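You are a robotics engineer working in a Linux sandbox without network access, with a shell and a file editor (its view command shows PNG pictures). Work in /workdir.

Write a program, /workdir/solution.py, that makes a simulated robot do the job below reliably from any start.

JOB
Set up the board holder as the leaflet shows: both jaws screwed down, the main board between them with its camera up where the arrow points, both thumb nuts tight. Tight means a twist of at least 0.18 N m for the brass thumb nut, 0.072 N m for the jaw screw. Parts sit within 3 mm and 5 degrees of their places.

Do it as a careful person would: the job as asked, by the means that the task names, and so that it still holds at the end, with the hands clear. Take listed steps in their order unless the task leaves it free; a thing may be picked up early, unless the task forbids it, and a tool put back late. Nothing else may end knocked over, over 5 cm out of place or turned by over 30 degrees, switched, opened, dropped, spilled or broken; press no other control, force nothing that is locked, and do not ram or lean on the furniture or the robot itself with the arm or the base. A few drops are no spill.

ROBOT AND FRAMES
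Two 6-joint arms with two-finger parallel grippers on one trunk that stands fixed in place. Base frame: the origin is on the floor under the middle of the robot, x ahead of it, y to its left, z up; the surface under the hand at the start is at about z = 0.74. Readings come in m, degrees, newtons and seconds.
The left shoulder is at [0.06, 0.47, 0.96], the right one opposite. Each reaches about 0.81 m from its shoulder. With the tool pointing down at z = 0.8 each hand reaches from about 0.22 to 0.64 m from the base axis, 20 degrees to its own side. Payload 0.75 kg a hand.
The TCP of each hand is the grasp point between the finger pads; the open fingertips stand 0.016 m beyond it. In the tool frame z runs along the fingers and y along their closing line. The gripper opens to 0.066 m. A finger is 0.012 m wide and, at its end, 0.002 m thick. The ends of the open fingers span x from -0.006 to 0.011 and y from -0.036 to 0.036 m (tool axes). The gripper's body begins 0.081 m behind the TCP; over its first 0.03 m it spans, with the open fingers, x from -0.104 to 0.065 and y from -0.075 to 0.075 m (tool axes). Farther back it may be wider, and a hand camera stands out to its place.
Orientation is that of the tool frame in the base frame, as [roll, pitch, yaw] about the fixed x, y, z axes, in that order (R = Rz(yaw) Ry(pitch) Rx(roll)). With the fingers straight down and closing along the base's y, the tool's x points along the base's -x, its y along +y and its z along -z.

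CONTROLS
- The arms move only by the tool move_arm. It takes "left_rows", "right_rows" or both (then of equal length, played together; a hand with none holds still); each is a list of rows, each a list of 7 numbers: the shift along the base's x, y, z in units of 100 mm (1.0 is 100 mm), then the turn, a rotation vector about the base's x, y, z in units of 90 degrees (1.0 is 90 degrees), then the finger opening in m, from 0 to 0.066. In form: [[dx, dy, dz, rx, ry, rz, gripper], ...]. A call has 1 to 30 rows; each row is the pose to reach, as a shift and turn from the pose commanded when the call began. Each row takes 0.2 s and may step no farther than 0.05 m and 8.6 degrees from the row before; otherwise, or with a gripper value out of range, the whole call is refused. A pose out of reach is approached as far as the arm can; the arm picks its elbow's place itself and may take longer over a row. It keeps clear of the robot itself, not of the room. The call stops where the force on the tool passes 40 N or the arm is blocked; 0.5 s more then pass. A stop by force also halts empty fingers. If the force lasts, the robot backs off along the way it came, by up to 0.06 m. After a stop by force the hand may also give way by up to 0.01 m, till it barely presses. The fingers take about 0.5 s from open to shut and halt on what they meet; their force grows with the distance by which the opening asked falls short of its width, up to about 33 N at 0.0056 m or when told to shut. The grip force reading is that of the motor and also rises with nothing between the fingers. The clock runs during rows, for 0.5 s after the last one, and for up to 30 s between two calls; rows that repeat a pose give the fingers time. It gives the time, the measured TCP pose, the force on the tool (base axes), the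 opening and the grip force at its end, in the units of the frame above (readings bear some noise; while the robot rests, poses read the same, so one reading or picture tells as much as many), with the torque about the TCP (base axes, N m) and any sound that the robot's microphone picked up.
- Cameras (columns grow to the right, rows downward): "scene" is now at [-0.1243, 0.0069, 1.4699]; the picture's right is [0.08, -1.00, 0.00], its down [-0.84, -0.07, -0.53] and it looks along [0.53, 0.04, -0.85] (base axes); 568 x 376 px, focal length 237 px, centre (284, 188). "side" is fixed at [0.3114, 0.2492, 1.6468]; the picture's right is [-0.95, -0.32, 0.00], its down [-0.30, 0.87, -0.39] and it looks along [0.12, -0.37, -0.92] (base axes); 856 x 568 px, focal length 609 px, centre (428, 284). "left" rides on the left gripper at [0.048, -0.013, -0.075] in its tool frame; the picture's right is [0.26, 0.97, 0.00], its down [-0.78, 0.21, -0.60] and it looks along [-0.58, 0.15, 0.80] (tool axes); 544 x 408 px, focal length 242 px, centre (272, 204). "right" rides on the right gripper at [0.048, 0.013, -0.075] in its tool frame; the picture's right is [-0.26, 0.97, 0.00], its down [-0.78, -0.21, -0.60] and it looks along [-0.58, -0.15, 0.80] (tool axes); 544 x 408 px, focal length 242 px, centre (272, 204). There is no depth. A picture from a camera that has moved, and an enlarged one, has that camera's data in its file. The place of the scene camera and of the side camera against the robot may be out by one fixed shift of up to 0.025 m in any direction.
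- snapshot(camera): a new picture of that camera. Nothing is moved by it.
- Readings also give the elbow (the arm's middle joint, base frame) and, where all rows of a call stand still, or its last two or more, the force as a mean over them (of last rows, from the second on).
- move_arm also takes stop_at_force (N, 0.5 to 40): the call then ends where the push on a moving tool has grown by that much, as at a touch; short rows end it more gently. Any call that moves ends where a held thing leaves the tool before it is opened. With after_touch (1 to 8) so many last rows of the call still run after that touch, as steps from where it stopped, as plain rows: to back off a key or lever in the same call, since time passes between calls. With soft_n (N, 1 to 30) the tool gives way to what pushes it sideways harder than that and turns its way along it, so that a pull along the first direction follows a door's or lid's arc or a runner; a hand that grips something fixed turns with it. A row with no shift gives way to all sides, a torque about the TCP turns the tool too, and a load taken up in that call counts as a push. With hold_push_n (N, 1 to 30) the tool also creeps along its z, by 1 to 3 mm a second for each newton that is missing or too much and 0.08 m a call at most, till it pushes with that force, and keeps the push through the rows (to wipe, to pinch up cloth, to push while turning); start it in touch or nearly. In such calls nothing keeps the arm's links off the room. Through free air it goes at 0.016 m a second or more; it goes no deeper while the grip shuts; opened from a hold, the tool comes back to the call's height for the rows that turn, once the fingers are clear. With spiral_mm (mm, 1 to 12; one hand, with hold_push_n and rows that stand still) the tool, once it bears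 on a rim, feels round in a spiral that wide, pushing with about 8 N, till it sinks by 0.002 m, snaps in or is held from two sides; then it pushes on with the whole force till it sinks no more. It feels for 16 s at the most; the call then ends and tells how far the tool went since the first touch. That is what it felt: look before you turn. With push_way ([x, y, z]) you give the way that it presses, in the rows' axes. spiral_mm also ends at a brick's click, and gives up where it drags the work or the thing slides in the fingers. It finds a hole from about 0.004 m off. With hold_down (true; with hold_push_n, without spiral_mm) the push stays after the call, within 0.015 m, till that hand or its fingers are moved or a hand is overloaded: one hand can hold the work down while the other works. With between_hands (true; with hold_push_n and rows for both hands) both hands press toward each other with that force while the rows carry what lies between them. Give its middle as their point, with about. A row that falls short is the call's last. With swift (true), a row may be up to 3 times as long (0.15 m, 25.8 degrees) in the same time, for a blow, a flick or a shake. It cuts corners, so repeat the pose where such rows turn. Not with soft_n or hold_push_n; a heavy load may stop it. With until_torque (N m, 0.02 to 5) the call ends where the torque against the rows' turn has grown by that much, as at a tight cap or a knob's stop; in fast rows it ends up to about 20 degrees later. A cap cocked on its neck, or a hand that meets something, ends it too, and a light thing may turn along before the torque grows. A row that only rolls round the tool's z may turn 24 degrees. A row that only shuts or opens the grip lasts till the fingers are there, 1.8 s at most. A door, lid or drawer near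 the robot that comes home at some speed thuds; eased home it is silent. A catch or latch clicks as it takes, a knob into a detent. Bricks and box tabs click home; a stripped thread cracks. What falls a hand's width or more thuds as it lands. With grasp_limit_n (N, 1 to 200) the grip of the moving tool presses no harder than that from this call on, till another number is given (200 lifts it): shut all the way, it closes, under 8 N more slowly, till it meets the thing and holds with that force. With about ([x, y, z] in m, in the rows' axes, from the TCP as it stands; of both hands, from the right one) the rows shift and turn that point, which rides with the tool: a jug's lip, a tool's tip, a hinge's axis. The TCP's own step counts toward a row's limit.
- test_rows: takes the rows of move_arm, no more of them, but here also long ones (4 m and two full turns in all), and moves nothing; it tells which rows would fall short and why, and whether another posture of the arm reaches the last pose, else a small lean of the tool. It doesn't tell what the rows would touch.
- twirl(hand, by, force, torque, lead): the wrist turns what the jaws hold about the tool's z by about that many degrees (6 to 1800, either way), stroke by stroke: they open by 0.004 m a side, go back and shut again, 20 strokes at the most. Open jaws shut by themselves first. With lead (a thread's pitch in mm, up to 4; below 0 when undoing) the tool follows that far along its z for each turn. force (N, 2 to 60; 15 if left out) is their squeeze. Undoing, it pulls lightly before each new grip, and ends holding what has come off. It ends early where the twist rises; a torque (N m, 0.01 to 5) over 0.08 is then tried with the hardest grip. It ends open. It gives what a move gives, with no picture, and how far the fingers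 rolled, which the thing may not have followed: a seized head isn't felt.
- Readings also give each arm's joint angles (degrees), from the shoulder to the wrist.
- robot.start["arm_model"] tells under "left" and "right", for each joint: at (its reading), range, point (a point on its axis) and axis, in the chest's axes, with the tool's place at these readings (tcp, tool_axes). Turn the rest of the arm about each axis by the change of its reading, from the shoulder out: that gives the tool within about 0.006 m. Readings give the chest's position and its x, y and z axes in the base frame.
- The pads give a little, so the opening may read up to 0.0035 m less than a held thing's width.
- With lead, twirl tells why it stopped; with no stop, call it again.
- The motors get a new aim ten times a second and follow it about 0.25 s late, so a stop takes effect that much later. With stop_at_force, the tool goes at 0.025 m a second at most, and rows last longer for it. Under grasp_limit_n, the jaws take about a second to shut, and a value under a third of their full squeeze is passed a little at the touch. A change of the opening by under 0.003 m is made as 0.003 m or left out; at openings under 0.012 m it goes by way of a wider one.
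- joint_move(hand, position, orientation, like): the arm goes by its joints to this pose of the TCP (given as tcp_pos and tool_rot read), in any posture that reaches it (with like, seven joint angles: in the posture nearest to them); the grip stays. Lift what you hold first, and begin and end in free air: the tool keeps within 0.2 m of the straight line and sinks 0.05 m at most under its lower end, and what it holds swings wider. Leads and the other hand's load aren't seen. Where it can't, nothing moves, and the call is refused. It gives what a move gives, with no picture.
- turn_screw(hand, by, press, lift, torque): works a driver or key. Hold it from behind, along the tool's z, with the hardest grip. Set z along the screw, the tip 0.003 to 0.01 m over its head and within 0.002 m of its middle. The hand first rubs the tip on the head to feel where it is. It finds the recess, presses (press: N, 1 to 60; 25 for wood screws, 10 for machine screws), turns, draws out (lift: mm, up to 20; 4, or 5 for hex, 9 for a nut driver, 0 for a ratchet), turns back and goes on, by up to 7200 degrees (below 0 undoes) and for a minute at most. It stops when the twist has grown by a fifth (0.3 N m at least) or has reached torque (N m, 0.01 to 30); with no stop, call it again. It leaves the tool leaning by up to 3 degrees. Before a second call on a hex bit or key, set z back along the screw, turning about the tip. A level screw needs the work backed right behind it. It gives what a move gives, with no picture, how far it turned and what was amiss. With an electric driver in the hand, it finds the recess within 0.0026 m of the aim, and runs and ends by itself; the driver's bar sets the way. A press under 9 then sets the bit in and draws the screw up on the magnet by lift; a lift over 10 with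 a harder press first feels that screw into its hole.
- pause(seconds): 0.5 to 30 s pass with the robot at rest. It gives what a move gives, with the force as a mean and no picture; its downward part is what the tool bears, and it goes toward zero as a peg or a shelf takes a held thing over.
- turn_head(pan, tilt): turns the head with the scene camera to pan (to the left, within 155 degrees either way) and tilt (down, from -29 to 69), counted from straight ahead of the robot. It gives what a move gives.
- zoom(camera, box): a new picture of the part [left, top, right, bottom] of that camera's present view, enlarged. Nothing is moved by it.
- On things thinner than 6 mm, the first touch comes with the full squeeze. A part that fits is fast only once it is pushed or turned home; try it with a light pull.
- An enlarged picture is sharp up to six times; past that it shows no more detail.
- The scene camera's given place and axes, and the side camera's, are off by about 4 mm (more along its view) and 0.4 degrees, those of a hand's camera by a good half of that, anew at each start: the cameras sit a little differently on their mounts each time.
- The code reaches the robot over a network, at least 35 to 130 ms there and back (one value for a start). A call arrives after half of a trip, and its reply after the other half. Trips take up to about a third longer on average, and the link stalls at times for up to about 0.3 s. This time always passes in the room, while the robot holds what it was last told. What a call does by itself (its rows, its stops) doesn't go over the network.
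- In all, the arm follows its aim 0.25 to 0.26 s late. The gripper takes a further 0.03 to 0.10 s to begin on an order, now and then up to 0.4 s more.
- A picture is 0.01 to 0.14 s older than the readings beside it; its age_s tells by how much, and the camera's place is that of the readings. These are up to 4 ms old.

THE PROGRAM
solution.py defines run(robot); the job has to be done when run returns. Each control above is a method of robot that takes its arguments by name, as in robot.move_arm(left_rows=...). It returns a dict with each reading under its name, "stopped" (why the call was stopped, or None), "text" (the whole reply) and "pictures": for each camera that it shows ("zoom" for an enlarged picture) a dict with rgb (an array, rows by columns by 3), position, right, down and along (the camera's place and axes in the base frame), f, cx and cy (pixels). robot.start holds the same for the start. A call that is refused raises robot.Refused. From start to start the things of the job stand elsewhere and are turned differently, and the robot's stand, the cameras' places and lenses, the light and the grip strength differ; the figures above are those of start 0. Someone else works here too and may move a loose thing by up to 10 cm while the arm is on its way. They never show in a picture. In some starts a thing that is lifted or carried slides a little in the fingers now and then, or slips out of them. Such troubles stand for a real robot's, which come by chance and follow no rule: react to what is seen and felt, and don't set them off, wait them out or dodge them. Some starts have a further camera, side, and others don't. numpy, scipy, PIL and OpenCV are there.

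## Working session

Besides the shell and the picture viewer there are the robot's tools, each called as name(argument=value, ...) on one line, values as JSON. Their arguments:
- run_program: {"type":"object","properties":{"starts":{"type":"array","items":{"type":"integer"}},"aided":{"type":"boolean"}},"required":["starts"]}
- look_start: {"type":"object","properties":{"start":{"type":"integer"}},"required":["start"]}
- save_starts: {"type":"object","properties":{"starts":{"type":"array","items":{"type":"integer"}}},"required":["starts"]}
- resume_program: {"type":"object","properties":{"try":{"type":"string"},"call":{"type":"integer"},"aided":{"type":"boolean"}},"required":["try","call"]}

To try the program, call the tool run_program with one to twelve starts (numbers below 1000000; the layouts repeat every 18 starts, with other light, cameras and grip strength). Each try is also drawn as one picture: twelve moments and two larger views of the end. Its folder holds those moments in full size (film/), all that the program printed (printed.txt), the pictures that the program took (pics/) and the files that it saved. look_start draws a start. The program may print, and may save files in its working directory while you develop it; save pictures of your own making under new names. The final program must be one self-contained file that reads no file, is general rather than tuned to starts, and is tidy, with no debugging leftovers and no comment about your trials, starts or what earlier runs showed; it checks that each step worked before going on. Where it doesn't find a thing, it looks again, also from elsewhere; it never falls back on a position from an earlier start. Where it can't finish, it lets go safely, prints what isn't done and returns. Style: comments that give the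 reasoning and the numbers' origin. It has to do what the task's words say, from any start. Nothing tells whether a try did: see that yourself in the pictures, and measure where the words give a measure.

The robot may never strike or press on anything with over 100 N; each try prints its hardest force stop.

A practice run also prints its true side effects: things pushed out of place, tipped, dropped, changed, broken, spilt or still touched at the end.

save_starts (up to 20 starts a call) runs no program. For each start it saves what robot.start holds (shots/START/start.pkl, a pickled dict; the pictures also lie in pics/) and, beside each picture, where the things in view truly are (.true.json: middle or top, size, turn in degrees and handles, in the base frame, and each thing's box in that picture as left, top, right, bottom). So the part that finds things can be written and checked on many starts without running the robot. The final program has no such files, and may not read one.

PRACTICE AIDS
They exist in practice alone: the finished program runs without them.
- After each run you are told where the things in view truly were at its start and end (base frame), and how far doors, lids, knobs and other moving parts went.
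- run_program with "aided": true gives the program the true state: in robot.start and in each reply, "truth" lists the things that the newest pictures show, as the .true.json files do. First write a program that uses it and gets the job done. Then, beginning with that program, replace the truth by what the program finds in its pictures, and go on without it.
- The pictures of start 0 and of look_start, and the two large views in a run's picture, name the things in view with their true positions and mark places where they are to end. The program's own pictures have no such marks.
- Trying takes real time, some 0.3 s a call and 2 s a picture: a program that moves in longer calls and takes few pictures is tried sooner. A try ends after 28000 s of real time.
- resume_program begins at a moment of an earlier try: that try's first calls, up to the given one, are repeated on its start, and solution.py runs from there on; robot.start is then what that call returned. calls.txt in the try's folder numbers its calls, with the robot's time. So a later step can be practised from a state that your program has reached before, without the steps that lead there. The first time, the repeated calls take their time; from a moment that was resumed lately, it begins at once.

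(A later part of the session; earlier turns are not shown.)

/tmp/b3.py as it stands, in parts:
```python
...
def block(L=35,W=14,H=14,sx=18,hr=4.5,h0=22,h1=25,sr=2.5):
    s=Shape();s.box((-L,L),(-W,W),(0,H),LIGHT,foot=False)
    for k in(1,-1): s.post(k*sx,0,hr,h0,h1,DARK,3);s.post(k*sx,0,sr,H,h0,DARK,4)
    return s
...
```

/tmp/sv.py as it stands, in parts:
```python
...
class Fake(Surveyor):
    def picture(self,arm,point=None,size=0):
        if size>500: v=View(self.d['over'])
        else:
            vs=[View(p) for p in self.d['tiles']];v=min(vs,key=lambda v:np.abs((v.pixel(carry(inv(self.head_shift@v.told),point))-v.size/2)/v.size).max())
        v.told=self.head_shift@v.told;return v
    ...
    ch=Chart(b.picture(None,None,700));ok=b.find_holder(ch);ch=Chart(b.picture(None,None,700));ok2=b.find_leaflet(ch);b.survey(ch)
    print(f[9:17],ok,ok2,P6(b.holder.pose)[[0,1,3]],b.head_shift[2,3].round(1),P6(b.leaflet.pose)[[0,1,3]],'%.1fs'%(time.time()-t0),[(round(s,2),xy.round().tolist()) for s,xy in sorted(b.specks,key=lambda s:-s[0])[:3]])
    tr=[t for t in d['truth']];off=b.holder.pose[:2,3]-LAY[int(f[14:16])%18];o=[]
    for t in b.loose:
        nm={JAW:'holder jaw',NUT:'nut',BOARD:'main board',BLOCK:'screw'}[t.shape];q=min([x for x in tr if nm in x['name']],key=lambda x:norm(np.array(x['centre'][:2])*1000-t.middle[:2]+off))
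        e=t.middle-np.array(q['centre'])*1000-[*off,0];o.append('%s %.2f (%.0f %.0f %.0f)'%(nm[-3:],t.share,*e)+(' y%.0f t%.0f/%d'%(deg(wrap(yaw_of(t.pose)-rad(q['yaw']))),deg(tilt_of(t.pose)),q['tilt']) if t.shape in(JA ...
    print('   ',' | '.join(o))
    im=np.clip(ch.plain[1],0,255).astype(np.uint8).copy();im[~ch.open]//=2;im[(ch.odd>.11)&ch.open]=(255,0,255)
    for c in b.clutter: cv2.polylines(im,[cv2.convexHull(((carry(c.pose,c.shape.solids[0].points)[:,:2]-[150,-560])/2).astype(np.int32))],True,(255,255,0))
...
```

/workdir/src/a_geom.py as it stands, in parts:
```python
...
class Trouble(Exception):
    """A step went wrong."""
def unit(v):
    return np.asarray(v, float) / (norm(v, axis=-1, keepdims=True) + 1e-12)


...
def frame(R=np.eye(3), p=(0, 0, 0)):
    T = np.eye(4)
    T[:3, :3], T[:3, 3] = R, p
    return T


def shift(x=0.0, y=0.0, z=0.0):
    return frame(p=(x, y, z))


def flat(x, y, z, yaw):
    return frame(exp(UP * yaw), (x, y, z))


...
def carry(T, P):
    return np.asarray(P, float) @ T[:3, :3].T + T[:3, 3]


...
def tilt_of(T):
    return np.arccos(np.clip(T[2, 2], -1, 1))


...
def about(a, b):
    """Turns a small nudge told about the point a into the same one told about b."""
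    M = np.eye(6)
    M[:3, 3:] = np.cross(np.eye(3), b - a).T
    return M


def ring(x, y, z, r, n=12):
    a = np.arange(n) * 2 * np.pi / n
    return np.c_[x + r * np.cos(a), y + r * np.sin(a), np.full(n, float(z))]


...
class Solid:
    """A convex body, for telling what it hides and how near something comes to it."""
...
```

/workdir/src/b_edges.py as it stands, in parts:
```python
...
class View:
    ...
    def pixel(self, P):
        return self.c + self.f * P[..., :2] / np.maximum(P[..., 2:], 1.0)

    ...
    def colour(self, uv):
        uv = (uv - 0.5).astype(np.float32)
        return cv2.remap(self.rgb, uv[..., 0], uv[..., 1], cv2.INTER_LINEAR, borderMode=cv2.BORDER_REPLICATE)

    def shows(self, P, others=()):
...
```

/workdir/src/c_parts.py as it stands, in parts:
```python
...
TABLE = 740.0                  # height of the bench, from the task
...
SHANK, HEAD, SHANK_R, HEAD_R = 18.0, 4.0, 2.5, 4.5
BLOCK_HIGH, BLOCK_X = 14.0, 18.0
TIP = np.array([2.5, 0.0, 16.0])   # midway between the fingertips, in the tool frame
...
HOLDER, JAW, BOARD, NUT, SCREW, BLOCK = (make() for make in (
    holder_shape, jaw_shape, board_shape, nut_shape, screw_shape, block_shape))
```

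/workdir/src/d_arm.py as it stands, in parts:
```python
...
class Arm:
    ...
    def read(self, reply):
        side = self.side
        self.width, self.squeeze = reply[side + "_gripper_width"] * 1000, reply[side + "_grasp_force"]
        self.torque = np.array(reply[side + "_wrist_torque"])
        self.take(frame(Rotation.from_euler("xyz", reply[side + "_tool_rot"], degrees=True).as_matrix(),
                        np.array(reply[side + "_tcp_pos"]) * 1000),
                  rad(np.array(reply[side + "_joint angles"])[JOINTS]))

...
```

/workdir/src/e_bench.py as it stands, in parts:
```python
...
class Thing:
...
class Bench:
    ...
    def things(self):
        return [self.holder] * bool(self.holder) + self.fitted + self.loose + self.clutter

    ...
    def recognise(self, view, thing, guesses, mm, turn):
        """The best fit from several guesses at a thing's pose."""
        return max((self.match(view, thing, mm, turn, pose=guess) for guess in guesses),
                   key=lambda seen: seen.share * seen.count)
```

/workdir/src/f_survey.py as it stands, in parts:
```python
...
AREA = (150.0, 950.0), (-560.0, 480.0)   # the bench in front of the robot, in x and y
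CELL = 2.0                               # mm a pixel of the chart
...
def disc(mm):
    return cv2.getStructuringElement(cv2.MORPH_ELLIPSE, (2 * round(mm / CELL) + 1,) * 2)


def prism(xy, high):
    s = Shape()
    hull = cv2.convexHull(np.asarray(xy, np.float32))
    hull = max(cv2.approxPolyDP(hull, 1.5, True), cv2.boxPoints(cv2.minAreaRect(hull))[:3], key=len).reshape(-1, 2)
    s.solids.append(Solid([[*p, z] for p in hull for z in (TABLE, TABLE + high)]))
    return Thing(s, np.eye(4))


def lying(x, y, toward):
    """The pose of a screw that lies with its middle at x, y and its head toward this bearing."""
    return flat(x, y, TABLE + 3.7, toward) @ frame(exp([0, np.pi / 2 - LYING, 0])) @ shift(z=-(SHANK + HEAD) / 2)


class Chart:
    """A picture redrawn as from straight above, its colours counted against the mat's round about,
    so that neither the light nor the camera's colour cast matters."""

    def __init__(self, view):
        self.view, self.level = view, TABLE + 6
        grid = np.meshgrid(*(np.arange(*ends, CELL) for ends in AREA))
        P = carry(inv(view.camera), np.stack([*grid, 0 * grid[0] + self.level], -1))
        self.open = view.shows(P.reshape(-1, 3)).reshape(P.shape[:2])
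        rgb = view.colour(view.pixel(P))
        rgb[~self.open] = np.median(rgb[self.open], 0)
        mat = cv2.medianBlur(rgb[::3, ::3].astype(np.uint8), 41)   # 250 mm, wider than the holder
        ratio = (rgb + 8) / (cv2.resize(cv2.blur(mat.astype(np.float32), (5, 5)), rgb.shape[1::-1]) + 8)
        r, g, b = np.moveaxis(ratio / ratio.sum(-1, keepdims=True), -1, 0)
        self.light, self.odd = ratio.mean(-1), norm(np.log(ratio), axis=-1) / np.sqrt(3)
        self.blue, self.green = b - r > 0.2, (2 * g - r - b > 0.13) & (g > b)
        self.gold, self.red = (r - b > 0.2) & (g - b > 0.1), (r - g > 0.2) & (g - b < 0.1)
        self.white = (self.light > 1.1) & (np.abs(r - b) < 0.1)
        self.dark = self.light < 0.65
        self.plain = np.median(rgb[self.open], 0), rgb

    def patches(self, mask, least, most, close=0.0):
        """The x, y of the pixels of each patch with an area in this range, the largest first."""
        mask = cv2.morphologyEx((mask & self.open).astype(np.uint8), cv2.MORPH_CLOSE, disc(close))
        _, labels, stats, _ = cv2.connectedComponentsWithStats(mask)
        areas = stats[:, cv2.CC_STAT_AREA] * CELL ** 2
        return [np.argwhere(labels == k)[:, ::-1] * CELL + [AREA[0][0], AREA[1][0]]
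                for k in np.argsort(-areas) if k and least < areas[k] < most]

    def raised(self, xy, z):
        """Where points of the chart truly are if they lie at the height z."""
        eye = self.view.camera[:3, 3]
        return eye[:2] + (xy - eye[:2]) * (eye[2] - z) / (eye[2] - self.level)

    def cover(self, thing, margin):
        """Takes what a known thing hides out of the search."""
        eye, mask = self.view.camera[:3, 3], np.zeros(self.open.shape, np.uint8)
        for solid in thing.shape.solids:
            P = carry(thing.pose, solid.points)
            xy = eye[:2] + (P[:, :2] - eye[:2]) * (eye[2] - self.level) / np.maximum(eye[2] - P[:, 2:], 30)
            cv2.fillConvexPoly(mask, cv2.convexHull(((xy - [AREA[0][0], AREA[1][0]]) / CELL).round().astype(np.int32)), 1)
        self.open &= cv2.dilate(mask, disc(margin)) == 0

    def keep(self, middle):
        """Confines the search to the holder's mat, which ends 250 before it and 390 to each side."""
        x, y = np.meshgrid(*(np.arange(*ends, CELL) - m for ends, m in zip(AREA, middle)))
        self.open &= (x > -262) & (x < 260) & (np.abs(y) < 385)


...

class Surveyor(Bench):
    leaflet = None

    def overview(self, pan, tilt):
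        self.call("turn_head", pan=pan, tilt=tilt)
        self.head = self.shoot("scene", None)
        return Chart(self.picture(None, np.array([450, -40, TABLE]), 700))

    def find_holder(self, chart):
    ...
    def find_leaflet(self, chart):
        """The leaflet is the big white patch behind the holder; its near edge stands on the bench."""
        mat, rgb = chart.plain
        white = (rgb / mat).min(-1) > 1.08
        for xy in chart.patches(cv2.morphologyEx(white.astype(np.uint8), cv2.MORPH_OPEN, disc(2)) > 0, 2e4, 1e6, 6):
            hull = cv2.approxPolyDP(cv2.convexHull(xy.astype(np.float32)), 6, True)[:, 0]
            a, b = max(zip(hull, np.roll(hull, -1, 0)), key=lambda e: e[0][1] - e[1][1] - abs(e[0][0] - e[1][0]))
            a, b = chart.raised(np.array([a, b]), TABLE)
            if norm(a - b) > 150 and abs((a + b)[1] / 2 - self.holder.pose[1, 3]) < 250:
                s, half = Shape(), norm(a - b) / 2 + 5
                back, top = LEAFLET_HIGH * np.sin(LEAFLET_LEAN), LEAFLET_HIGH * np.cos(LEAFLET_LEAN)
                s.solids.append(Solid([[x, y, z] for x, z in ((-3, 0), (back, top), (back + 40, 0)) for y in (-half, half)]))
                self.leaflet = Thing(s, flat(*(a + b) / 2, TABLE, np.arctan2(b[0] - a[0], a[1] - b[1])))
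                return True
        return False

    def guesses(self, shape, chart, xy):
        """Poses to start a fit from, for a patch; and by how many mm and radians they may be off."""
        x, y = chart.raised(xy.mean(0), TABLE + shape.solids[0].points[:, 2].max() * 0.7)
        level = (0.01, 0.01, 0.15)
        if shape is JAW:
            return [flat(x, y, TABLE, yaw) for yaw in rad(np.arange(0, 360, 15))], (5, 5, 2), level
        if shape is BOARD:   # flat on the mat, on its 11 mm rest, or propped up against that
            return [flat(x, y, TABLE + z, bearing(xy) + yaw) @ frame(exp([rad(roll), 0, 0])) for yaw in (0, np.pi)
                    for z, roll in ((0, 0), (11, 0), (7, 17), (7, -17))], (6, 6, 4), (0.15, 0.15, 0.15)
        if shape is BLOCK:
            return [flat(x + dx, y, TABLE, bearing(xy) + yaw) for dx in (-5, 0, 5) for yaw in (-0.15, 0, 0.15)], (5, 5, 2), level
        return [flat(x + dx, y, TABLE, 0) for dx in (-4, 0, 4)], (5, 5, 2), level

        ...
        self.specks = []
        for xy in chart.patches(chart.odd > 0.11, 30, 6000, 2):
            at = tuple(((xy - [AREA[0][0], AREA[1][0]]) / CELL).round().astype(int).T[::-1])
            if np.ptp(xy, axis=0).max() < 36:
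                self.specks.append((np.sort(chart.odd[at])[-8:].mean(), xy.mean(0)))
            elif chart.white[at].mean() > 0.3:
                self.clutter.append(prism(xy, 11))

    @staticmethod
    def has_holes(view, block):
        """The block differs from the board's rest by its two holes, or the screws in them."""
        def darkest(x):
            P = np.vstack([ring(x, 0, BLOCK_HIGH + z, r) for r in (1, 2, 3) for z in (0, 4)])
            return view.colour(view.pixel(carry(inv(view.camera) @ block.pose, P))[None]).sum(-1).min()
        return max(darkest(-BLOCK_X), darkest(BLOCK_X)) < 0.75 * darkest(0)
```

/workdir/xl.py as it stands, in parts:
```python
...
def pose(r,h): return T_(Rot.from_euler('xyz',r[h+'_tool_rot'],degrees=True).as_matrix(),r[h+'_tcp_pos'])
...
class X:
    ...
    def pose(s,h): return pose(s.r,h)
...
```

View /tmp/a.png

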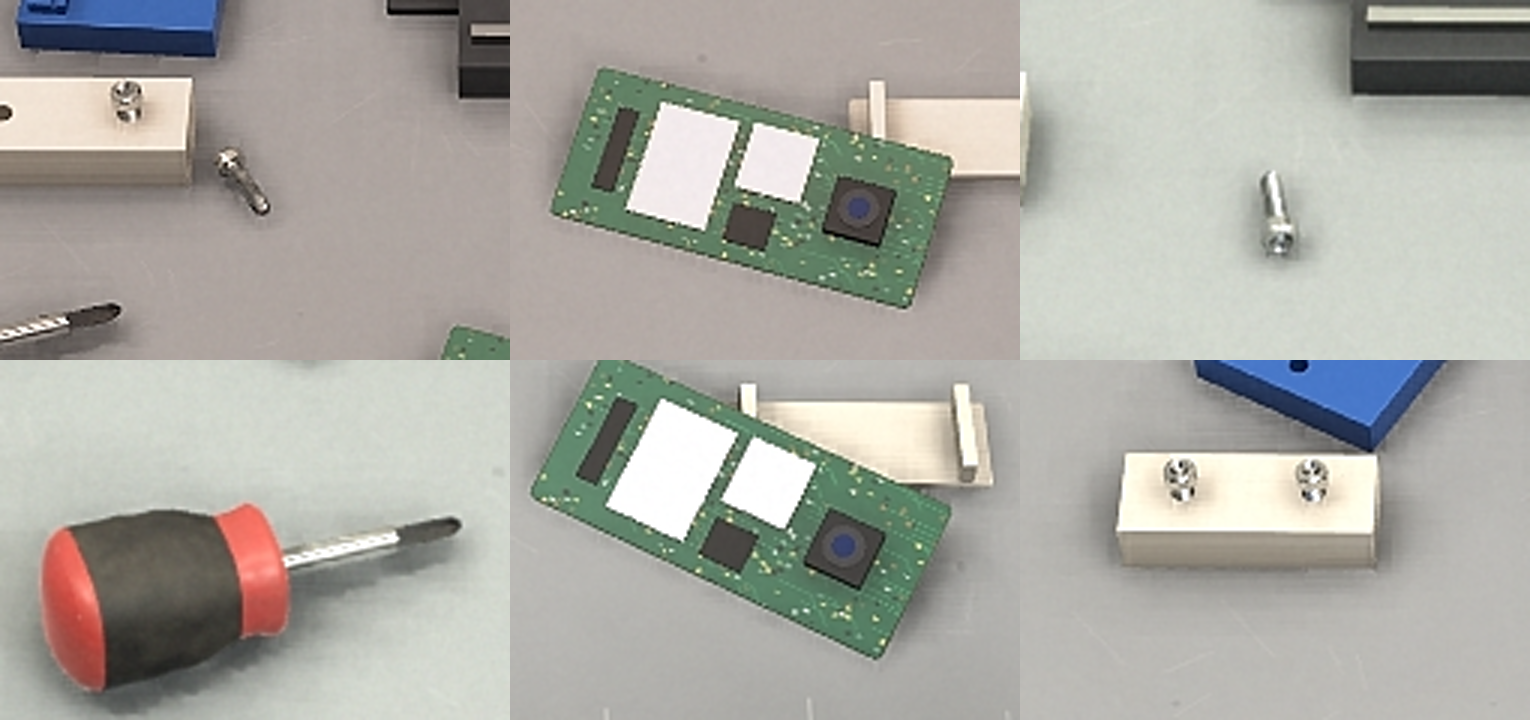

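```bash
cd /workdir; python - <<'E'
s=open('src/f_survey.py').read()
a=s.index("class Chart:");b=s.index("    def patches(self")
s=s[:a]+'''class Chart:
    """A picture redrawn as from straight above. Its colours are counted against the grey mat's,
    fitted as a smooth surface, so that neither the light nor the camera's colour cast matters."""

    def __init__(self, view):
        self.view, self.level = view, TABLE + 6
        x, y = np.meshgrid(*(np.arange(*ends, CELL) for ends in AREA))
        P = carry(inv(view.camera), np.stack([x, y, 0 * x + self.level], -1))
        self.open = view.shows(P.reshape(-1, 3)).reshape(x.shape)
        shade = np.log(view.colour(view.pixel(P)) + 8)
        u, v = (x - 500) / 400, y / 400
        terms = np.stack([u ** 0, u, v, u * u, u * v, v * v], -1)
        mat = np.median(shade[self.open & (np.abs(x - 460) < 130) & (np.abs(y + 30) < 330)], 0) + 0 * shade
        for near in (0.16, 0.12, 0.1, 0.1):
            bare = self.largest(self.open & (norm(shade - mat, axis=-1) < near * np.sqrt(3))
                                & (np.ptp(shade - mat, axis=-1) < 0.1))
            mat = terms @ np.linalg.lstsq(terms[bare][::7], shade[bare][::7], rcond=None)[0]
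        self.mat = np.zeros(x.shape, np.uint8)
        cv2.fillConvexPoly(self.mat, cv2.convexHull(np.argwhere(bare)[:, ::-1].astype(np.int32)), 1)
        ratio, inside = np.exp(shade - mat), cv2.erode(self.mat, disc(4)) > 0
        r, g, b = np.moveaxis(ratio / ratio.sum(-1, keepdims=True), -1, 0)
        light = ratio.mean(-1).astype(np.float32)
        self.gold = (r - b > 0.2) & (g - b > 0.1) & (cv2.dilate(self.mat, disc(60)) > 0)
        self.blue, self.green, self.red, self.white, self.dark = (mask & inside for mask in (
            b - r > 0.2, (2 * g - r - b > 0.13) & (g > b), (r - g > 0.2) & (g - b < 0.1),
            (light > 1.08) & (np.abs(r - b) < 0.1), light < 0.62))
        self.glint = np.abs(light - cv2.medianBlur(cv2.medianBlur(light, 5), 5)) * inside

    @staticmethod
    def largest(mask):
        _, labels, stats, _ = cv2.connectedComponentsWithStats(cv2.morphologyEx(mask.astype(np.uint8), cv2.MORPH_OPEN, disc(4)))
        if len(stats) < 2:
            raise Trouble("the mat isn't in view")
        return labels == 1 + stats[1:, cv2.CC_STAT_AREA].argmax()

    @staticmethod
    def cells(xy):
        return ((xy - [AREA[0][0], AREA[1][0]]) / CELL).round().astype(np.int32)

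'''+s[b:]
s=s.replace("cv2.convexHull(((xy - [AREA[0][0], AREA[1][0]]) / CELL).round().astype(np.int32))","cv2.convexHull(self.cells(xy))")
a=s.index("    def keep(self");b=s.index("class Surveyor")
s=s[:a].rstrip()+'''


def extent(xy):
    """The middle of a patch and the bearing of its long sides."""
    box = cv2.boxPoints(cv2.minAreaRect(xy.astype(np.float32)))
    along = max(box[1] - box[0], box[2] - box[1], key=norm)
    return box.mean(0), np.arctan2(along[1], along[0])


'''+s[b:]
a=s.index("        mat, rgb = chart.plain");b=s.index("            hull = cv2.approxPolyDP(cv2.convexHull(xy.astype(np.float32)), 6")
s=s[:a]+"        for xy in chart.patches(cv2.morphologyEx(chart.white.astype(np.uint8), cv2.MORPH_OPEN, disc(2)) > 0, 1e4, 1e6, 6):\n"+s[b:]
a=s.index("    def guesses(self")
s=s[:a]+'''    @staticmethod
    def guesses(shape, chart, xy):
        """Poses to start a fit from, for a patch; and by how many mm and radians they may be off."""
        middle, bearing = extent(xy)
        x, y = chart.raised(middle, TABLE + (4 if shape is SCREW else shape.solids[0].middle[2]))
        round_about, level = rad(np.arange(0, 360, 15)), ((5, 5, 2), (0.01, 0.01, 0.15))
        if shape is JAW:
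            return [flat(x, y, TABLE, yaw) for yaw in round_about], *level
        if shape is BOARD:   # flat on the mat, on its 11 mm rest, or propped up against that
            return [flat(*chart.raised(middle, TABLE + z), TABLE + z, bearing + yaw) @ frame(exp([rad(roll), 0, 0]))
                    for yaw in (0, np.pi) for z, roll in ((0, 0), (11, 0), (7, 17), (7, -17))], (6, 6, 4), (0.15,) * 3
        if shape is SCREW:
            return [lying(x + dx, y + dy, yaw) for yaw in round_about
                    for dx, dy in ((0, 0), (4, 0), (-4, 0), (0, 4), (0, -4))], (2, 2, 1), (0.02, 0.02, 0.15)
        return [flat(x + dx, y, TABLE, bearing + yaw) for dx in (-5, 0, 5)
                for yaw in ((-0.15, 0, 0.15) if shape is BLOCK else (0,))], *level

    def identify(self, chart, shape, patches, wanted):
        """Looks closely at each patch; the best fits join the loose things."""
        found = []
        for xy in patches if wanted > 0 else ():
            guesses, mm, turn = self.guesses(shape, chart, xy)
            thing = Thing(shape, guesses[0])
            view = self.picture(chart.view.arm, thing.middle, 150)
            seen = self.recognise(view, thing, guesses, mm, turn)
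            thing.pose = seen.place
            filled = self.holes(view, thing) if shape is BLOCK else []
            if seen.share > 0.6 and filled is not None:
                found.append((seen.share, thing, filled))
        for _, thing, filled in sorted(found, key=lambda entry: -entry[0])[:wanted]:
            self.loose += [thing] + [Thing(SCREW, thing.pose @ shift(x, 0, BLOCK_SEAT)) for x in filled]
            chart.cover(thing, 3)

    @staticmethod
    def holes(view, block):
        """Which of the block's holes have a screw; None if it has no holes, as the board's rest."""
        def light(x, z):
            P = np.vstack([ring(x, 0, z, r) for r in (0.7, 2, 3.3)])
            return view.colour(view.pixel(carry(inv(view.camera) @ block.pose, P))[None]).sum(-1)
        white, places = np.median(light(0, BLOCK_HIGH)), (-BLOCK_X, BLOCK_X)
        if all(light(x, BLOCK_HIGH).min() < 0.7 * white for x in places):
            return [x for x in places if (light(x, BLOCK_SEAT + SHANK + HEAD) < 0.8 * white).mean() > 0.2]

    def survey(self, chart):
        """Finds the loose parts anew, and what else lies about."""
        def wanted(shape, count):
            return count - sum(thing.shape is shape for thing in self.fitted + self.loose)

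        self.loose, self.clutter, self.mat = [], [self.leaflet], chart.mat
        for thing in self.things:
            chart.cover(thing, 3)
        for shape, mask, least, most, count in ((JAW, chart.blue, 1200, 6000, 2), (NUT, chart.gold, 250, 1500, 2),
                                                (BOARD, chart.green, 1000, 7000, 1), (BLOCK, chart.white, 900, 4500, 1)):
            self.identify(chart, shape, chart.patches(mask, least, most, 6)[:4], wanted(shape, count))
        # The driver's handle is red at both ends, and its shaft goes on from the smaller one.
        reds = [chart.raised(xy, TABLE + 17) for xy in chart.patches(chart.red, 40, 2000, 2)[:2]]
        if reds:
            collar, way = reds[-1].mean(0), unit(reds[-1].mean(0) - reds[0].mean(0))
            shaft = np.vstack([ring(*(collar + way * k), 0, 4)[:, :2] for k in (0, 50)])
            self.clutter += [prism(np.vstack(reds), 34), prism(shaft, 19)]
        self.clutter += [prism(xy, 11) for xy in chart.patches(chart.white, 150, 3000, 4)]
        for thing in self.clutter:
            chart.cover(thing, 3)
        specks = [xy for xy in chart.patches(chart.glint > 0.09, 16, 500, 4) if np.ptp(xy, axis=0).max() < 36]
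        specks.sort(key=lambda xy: -chart.glint[tuple(chart.cells(xy).T[::-1])].sum())
        self.identify(chart, SCREW, specks[:4], wanted(SCREW, 2))
'''
s=s.replace('''    hull = max(cv2.approxPolyDP(hull, 1.5, True), cv2.boxPoints(cv2.minAreaRect(hull))[:3], key=len).reshape(-1, 2)
    s.solids.append(Solid([[*p, z] for p in hull for z in (TABLE, TABLE + high)]))''','''    s.solids.append(Solid([[*p, z] for p in cv2.boxPoints(cv2.minAreaRect(hull)) for z in (TABLE, TABLE + high)]))''').replace("    hull = cv2.convexHull(np.asarray(xy, np.float32))\n    s.solids","    hull = np.float32([xy - 1, xy + 1, xy + (1, -1)]).reshape(-1, 2)\n    s.solids")
open('src/f_survey.py','w').write(s)
s=open('src/c_parts.py').read()
s=s.replace("BLOCK_HIGH, BLOCK_X = 14.0, 18.0","BLOCK_HIGH, BLOCK_X, BLOCK_SEAT = 14.0, 18.0, 4.0   # the screws' tips stand 4 up in their block")
open('src/c_parts.py','w').write(s)
s=open('/tmp/sv.py').read()
s=s.replace(",[(round(s,2),xy.round().tolist()) for s,xy in sorted(b.specks,key=lambda s:-s[0])[:3]])",")").replace("BLOCK:'screw'}","BLOCK:'screw',SCREW:'jaw screw'}").replace("'%s %.2f (%.0f %.0f %.0f)'%(nm[-3:],t.share,*e)","'%s(%.0f %.0f %.0f)'%(nm[-3:],*e)").replace("for t in b.loose:","for t in [t for t in b.loose if t.shape is not BLOCK]:")
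s=s.replace("np.clip(ch.plain[1],0,255)","np.clip(ch.view.colour(ch.view.pixel(carry(inv(ch.view.camera),np.stack([*np.meshgrid(*(np.arange(*e,CELL) for e in AREA)),0*ch.glint+746],-1)))),0,255)").replace("im[~ch.open]//=2;im[(ch.odd>.11)&ch.open]","im[~ch.open|(ch.mat==0)]//=2;im[(ch.glint>.09)&ch.open]").replace("if t.shape in(JAW,BOARD) else ''","if t.shape is BOARD else (' head%.0f'%deg(np.arctan2(t.pose[1,2],t.pose[0,2])) if tilt_of(t.pose)>1 else '')").replace("' | '","' '").replace("[60:])","[90:])")
open('/tmp/sv.py','w').write(s)
E
rm -f /tmp/a.png; python /tmp/sv.py
```

```text
start21/ True True [528.5  25.5 -90.3] -13.8 [661.4 -98.8  -2.5] 4.4s
    jaw(3 1 -6) jaw(7 3 -6) nut(-0 3 1) nut(1 3 -0) ard(1 3 -2) y0 t0/0 rew(4 4 -1) rew(4 4 -1)
start22/ True True [ 540.3 -121.2  -90.5] -31.3 [726.1 -27.2 -11.3] 3.2s
    jaw(3 -1 -5) jaw(6 0 -5) nut(-1 2 -1) nut(0 1 -1) rew(5 2 -3) rew(6 2 -3)
start24/ True True [434.4  19.1 -89.8] -18.0 [620.1  54.5 -11.6] 4.6s
    jaw(3 -1 -5) jaw(2 1 -5) nut(1 -1 0) nut(1 -1 0) ard(1 -0 -3) y0 t16/15 rew(2 0 -2) rew(2 0 -2)
start25/ True True [540.9 -79.9 -90.2] -9.7 [755.2 -76.6  -3.9] 4.0s
    jaw(5 -2 -5) jaw(6 0 -8) nut(1 -1 0) nut(2 -1 1) ard(3 0 -3) y-1 t2/0 rew(4 1 -3) rew(4 1 -3)
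start29/ True True [590.2 -73.4 -90.1] -10.0 [696.7 -64.5   1.1] 12.1s
    jaw(4 -2 -5) jaw(3 0 -5) nut(1 -0 -0) nut(-0 -1 1) rew(3 0 -2) rew(-5 -1 0) head31
start32/ True True [523.  -78.1 -90.3] -20.9 [620.1 -92.8   0. ] 5.3s
    jaw(5 -2 -7) jaw(8 1 -8) nut(-1 1 1) nut(1 0 -0) ard(3 -1 -5) y-0 t6/7 rew(4 1 -3) rew(4 0 1) head-172
start35/ True True [546.   10.9 -90.1] -4.4 [708.7 -46.4  -8.3] 3.8s
    jaw(6 1 -7) jaw(6 4 -9) nut(2 2 0) nut(2 2 -0) ard(1 3 -1) y-0 t7/7 rew(2 3 -2) rew(2 3 -3)
start46/ True True [438.2 -32.6 -90.3] -20.2 [563.7 -35.3   7.2] 3.7s
    jaw(3 -0 -6) jaw(8 1 -8) nut(0 -0 0) nut(0 -0 -0) ard(3 -0 -4) y-0 t2/0 rew(5 1 -2) rew(5 1 -2)
start48/ True True [485.5 -70.6 -89.7] -17.0 [ 694.7 -107.9   -6.6] 5.0s
    jaw(5 2 -6) jaw(5 -0 -5) nut(2 1 -0) nut(1 1 1) ard(1 -1 -4) y-0 t21/20 rew(2 1 -2) rew(2 1 -2)
start51/ True True [586.3 -80.4 -89.7] -15.5 [787.5 -54.5  11.7] 3.5s
    jaw(7 -3 -6) jaw(3 1 -6) nut(3 -2 0) nut(3 -2 0) ard(2 -1 -1) y1 t0/0 rew(2 0 -3) rew(2 0 -3)
```

View /tmp/a.png

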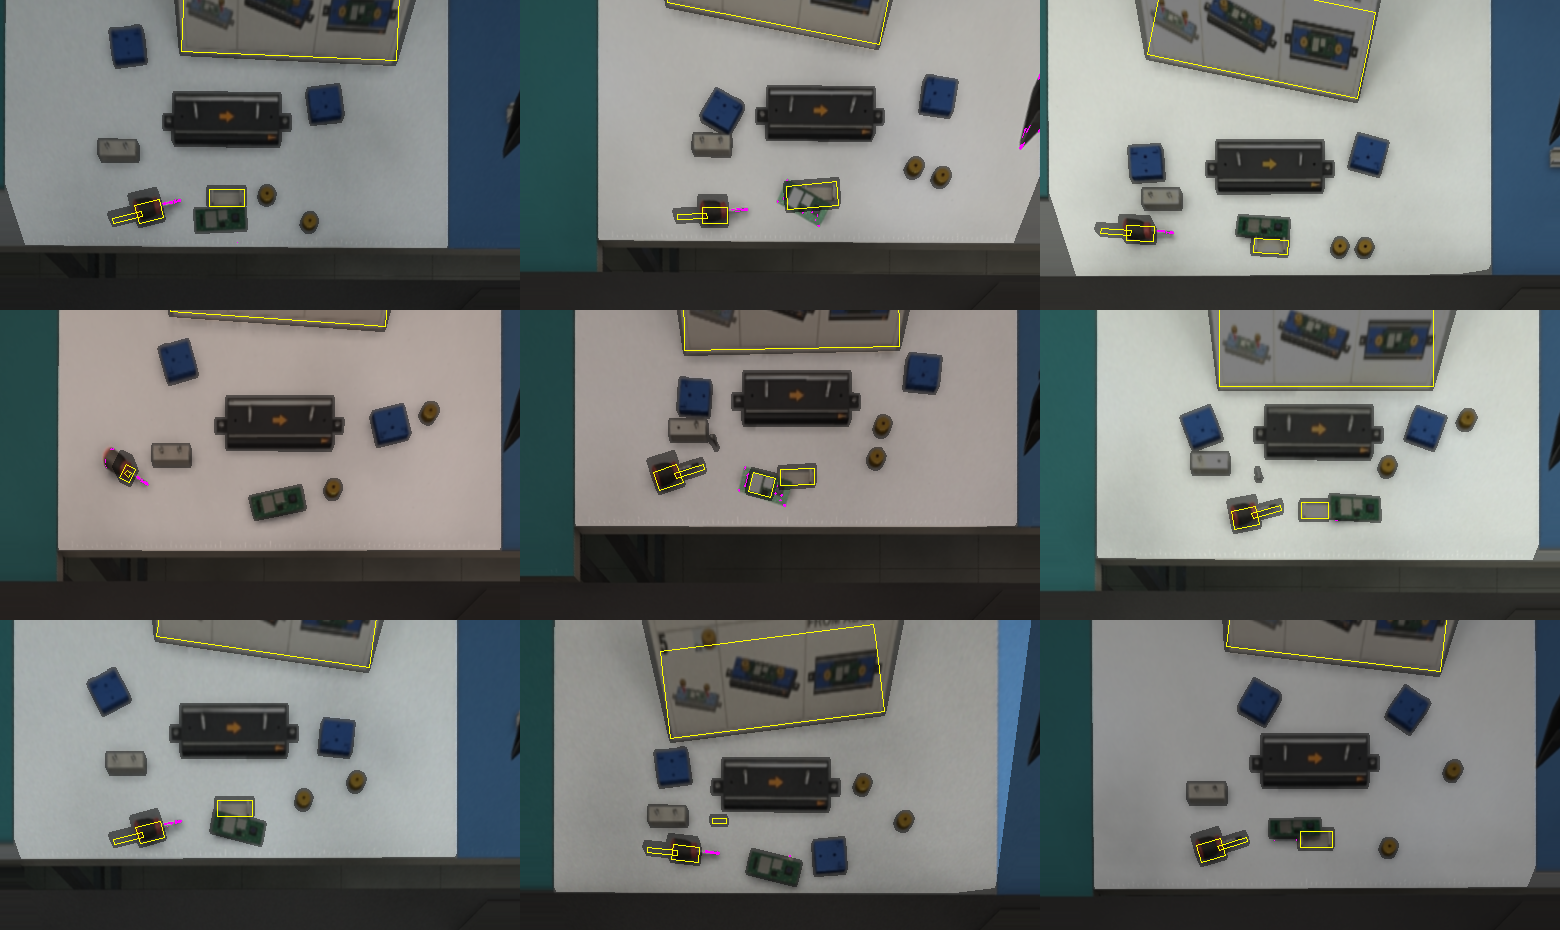

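```bash
cd /workdir; ls; wc -l src/*.py dev.py; cat src/a_geom.py
```

```text
__pycache__
dev.py
pics
runs
shots
solution.py
src
start0
tools
xl.py
  128 src/a_geom.py
  228 src/b_edges.py
  128 src/c_parts.py
  227 src/d_arm.py
  103 src/e_bench.py
  198 src/f_survey.py
   89 dev.py
 1101 total
import functools

import cv2
import numpy as np
from scipy.spatial import ConvexHull
from scipy.spatial.transform import Rotation

# ----------------------------------------------------------------------------------------------
# Geometry. Lengths are in mm throughout, angles in radians unless a name says degrees.
# ----------------------------------------------------------------------------------------------

UP = np.array([0.0, 0.0, 1.0])
rad, deg, norm = np.radians, np.degrees, np.linalg.norm


class Trouble(Exception):
    """A step went wrong."""


def unit(v):
    return np.asarray(v, float) / (norm(v, axis=-1, keepdims=True) + 1e-12)


def exp(w):
    return cv2.Rodrigues(np.asarray(w, float))[0]


def log(R):
    return Rotation.from_matrix(R).as_rotvec()


def frame(R=np.eye(3), p=(0, 0, 0)):
    T = np.eye(4)
    T[:3, :3], T[:3, 3] = R, p
    return T


def shift(x=0.0, y=0.0, z=0.0):
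    return frame(p=(x, y, z))


def flat(x, y, z, yaw):
    return frame(exp(UP * yaw), (x, y, z))


def inv(T):
    return frame(T[:3, :3].T, -T[:3, :3].T @ T[:3, 3])


def carry(T, P):
    return np.asarray(P, float) @ T[:3, :3].T + T[:3, 3]


def yaw_of(T):
    return np.arctan2(T[1, 0], T[0, 0])


def tilt_of(T):
    return np.arccos(np.clip(T[2, 2], -1, 1))


def wrap(a, period=2 * np.pi):
    return (a + period / 2) % period - period / 2


def nudge(T, d):
    """T shifted by d[:3] and turned about its own origin by d[3:], both in the outer axes."""
    return frame(exp(d[3:]) @ T[:3, :3], T[:3, 3] + d[:3])


def gap(A, B):
    """The nudge that takes B to A."""
    return np.r_[A[:3, 3] - B[:3, 3], log(A[:3, :3] @ B[:3, :3].T)]


def about(a, b):
    """Turns a small nudge told about the point a into the same one told about b."""
    M = np.eye(6)
    M[:3, 3:] = np.cross(np.eye(3), b - a).T
    return M


def ring(x, y, z, r, n=12):
    a = np.arange(n) * 2 * np.pi / n
    return np.c_[x + r * np.cos(a), y + r * np.sin(a), np.full(n, float(z))]


def corners(xs, ys, zs):
    return np.array([[x, y, z] for x in xs for y in ys for z in zs], float)


class Solid:
    """A convex body, for telling what it hides and how near something comes to it."""

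    def __init__(self, points):
        self.points = np.asarray(points, float)
        self.planes = np.unique(ConvexHull(self.points).equations.round(5), axis=0)
        self.middle = self.points.mean(0)
        self.radius = norm(self.points - self.middle, axis=1).max()

    def cloud(self):
        """Points along its edges, 5 mm apart at most."""
        pairs = {tuple(sorted(face[[i, i - 1]])) for face in ConvexHull(self.points).simplices for i in range(3)}
        return np.vstack([np.linspace(*self.points[[a, b]], int(norm(self.points[a] - self.points[b]) / 5) + 2)
                          for a, b in pairs])

    def hides(self, eye, P, grow):
        a = self.planes[:, :3] @ eye + self.planes[:, 3] - grow
        b = P @ self.planes[:, :3].T + self.planes[:, 3] - grow
        t = a / np.where(np.abs(a - b) < 1e-9, 1e-9, a - b)
        enter = np.where((a > 0) & (b <= 0), t, 0).max(1)
        leave = np.where((a <= 0) & (b > 0), t, 1).min(1)
        return (enter < leave) & ~((a > 0) & (b > 0)).any(1)

    def distance(self, P):
        return (P @ self.planes[:, :3].T + self.planes[:, 3]).max(-1)


def clearance(solids, A, others, B, enough=15.0):
    """The least distance between two sets of solids at the poses A and B, up to enough."""
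    M, least = inv(B) @ A, enough
    for a in solids:
        middle = carry(M, a.middle)
        for b in others:
            if norm(middle - b.middle) - b.radius - a.radius < least and b.distance(middle) - a.radius < least:
                least = min(least, b.distance(carry(M, a.cloud)).min(), a.distance(carry(inv(M), b.cloud)).min())
    return least
```

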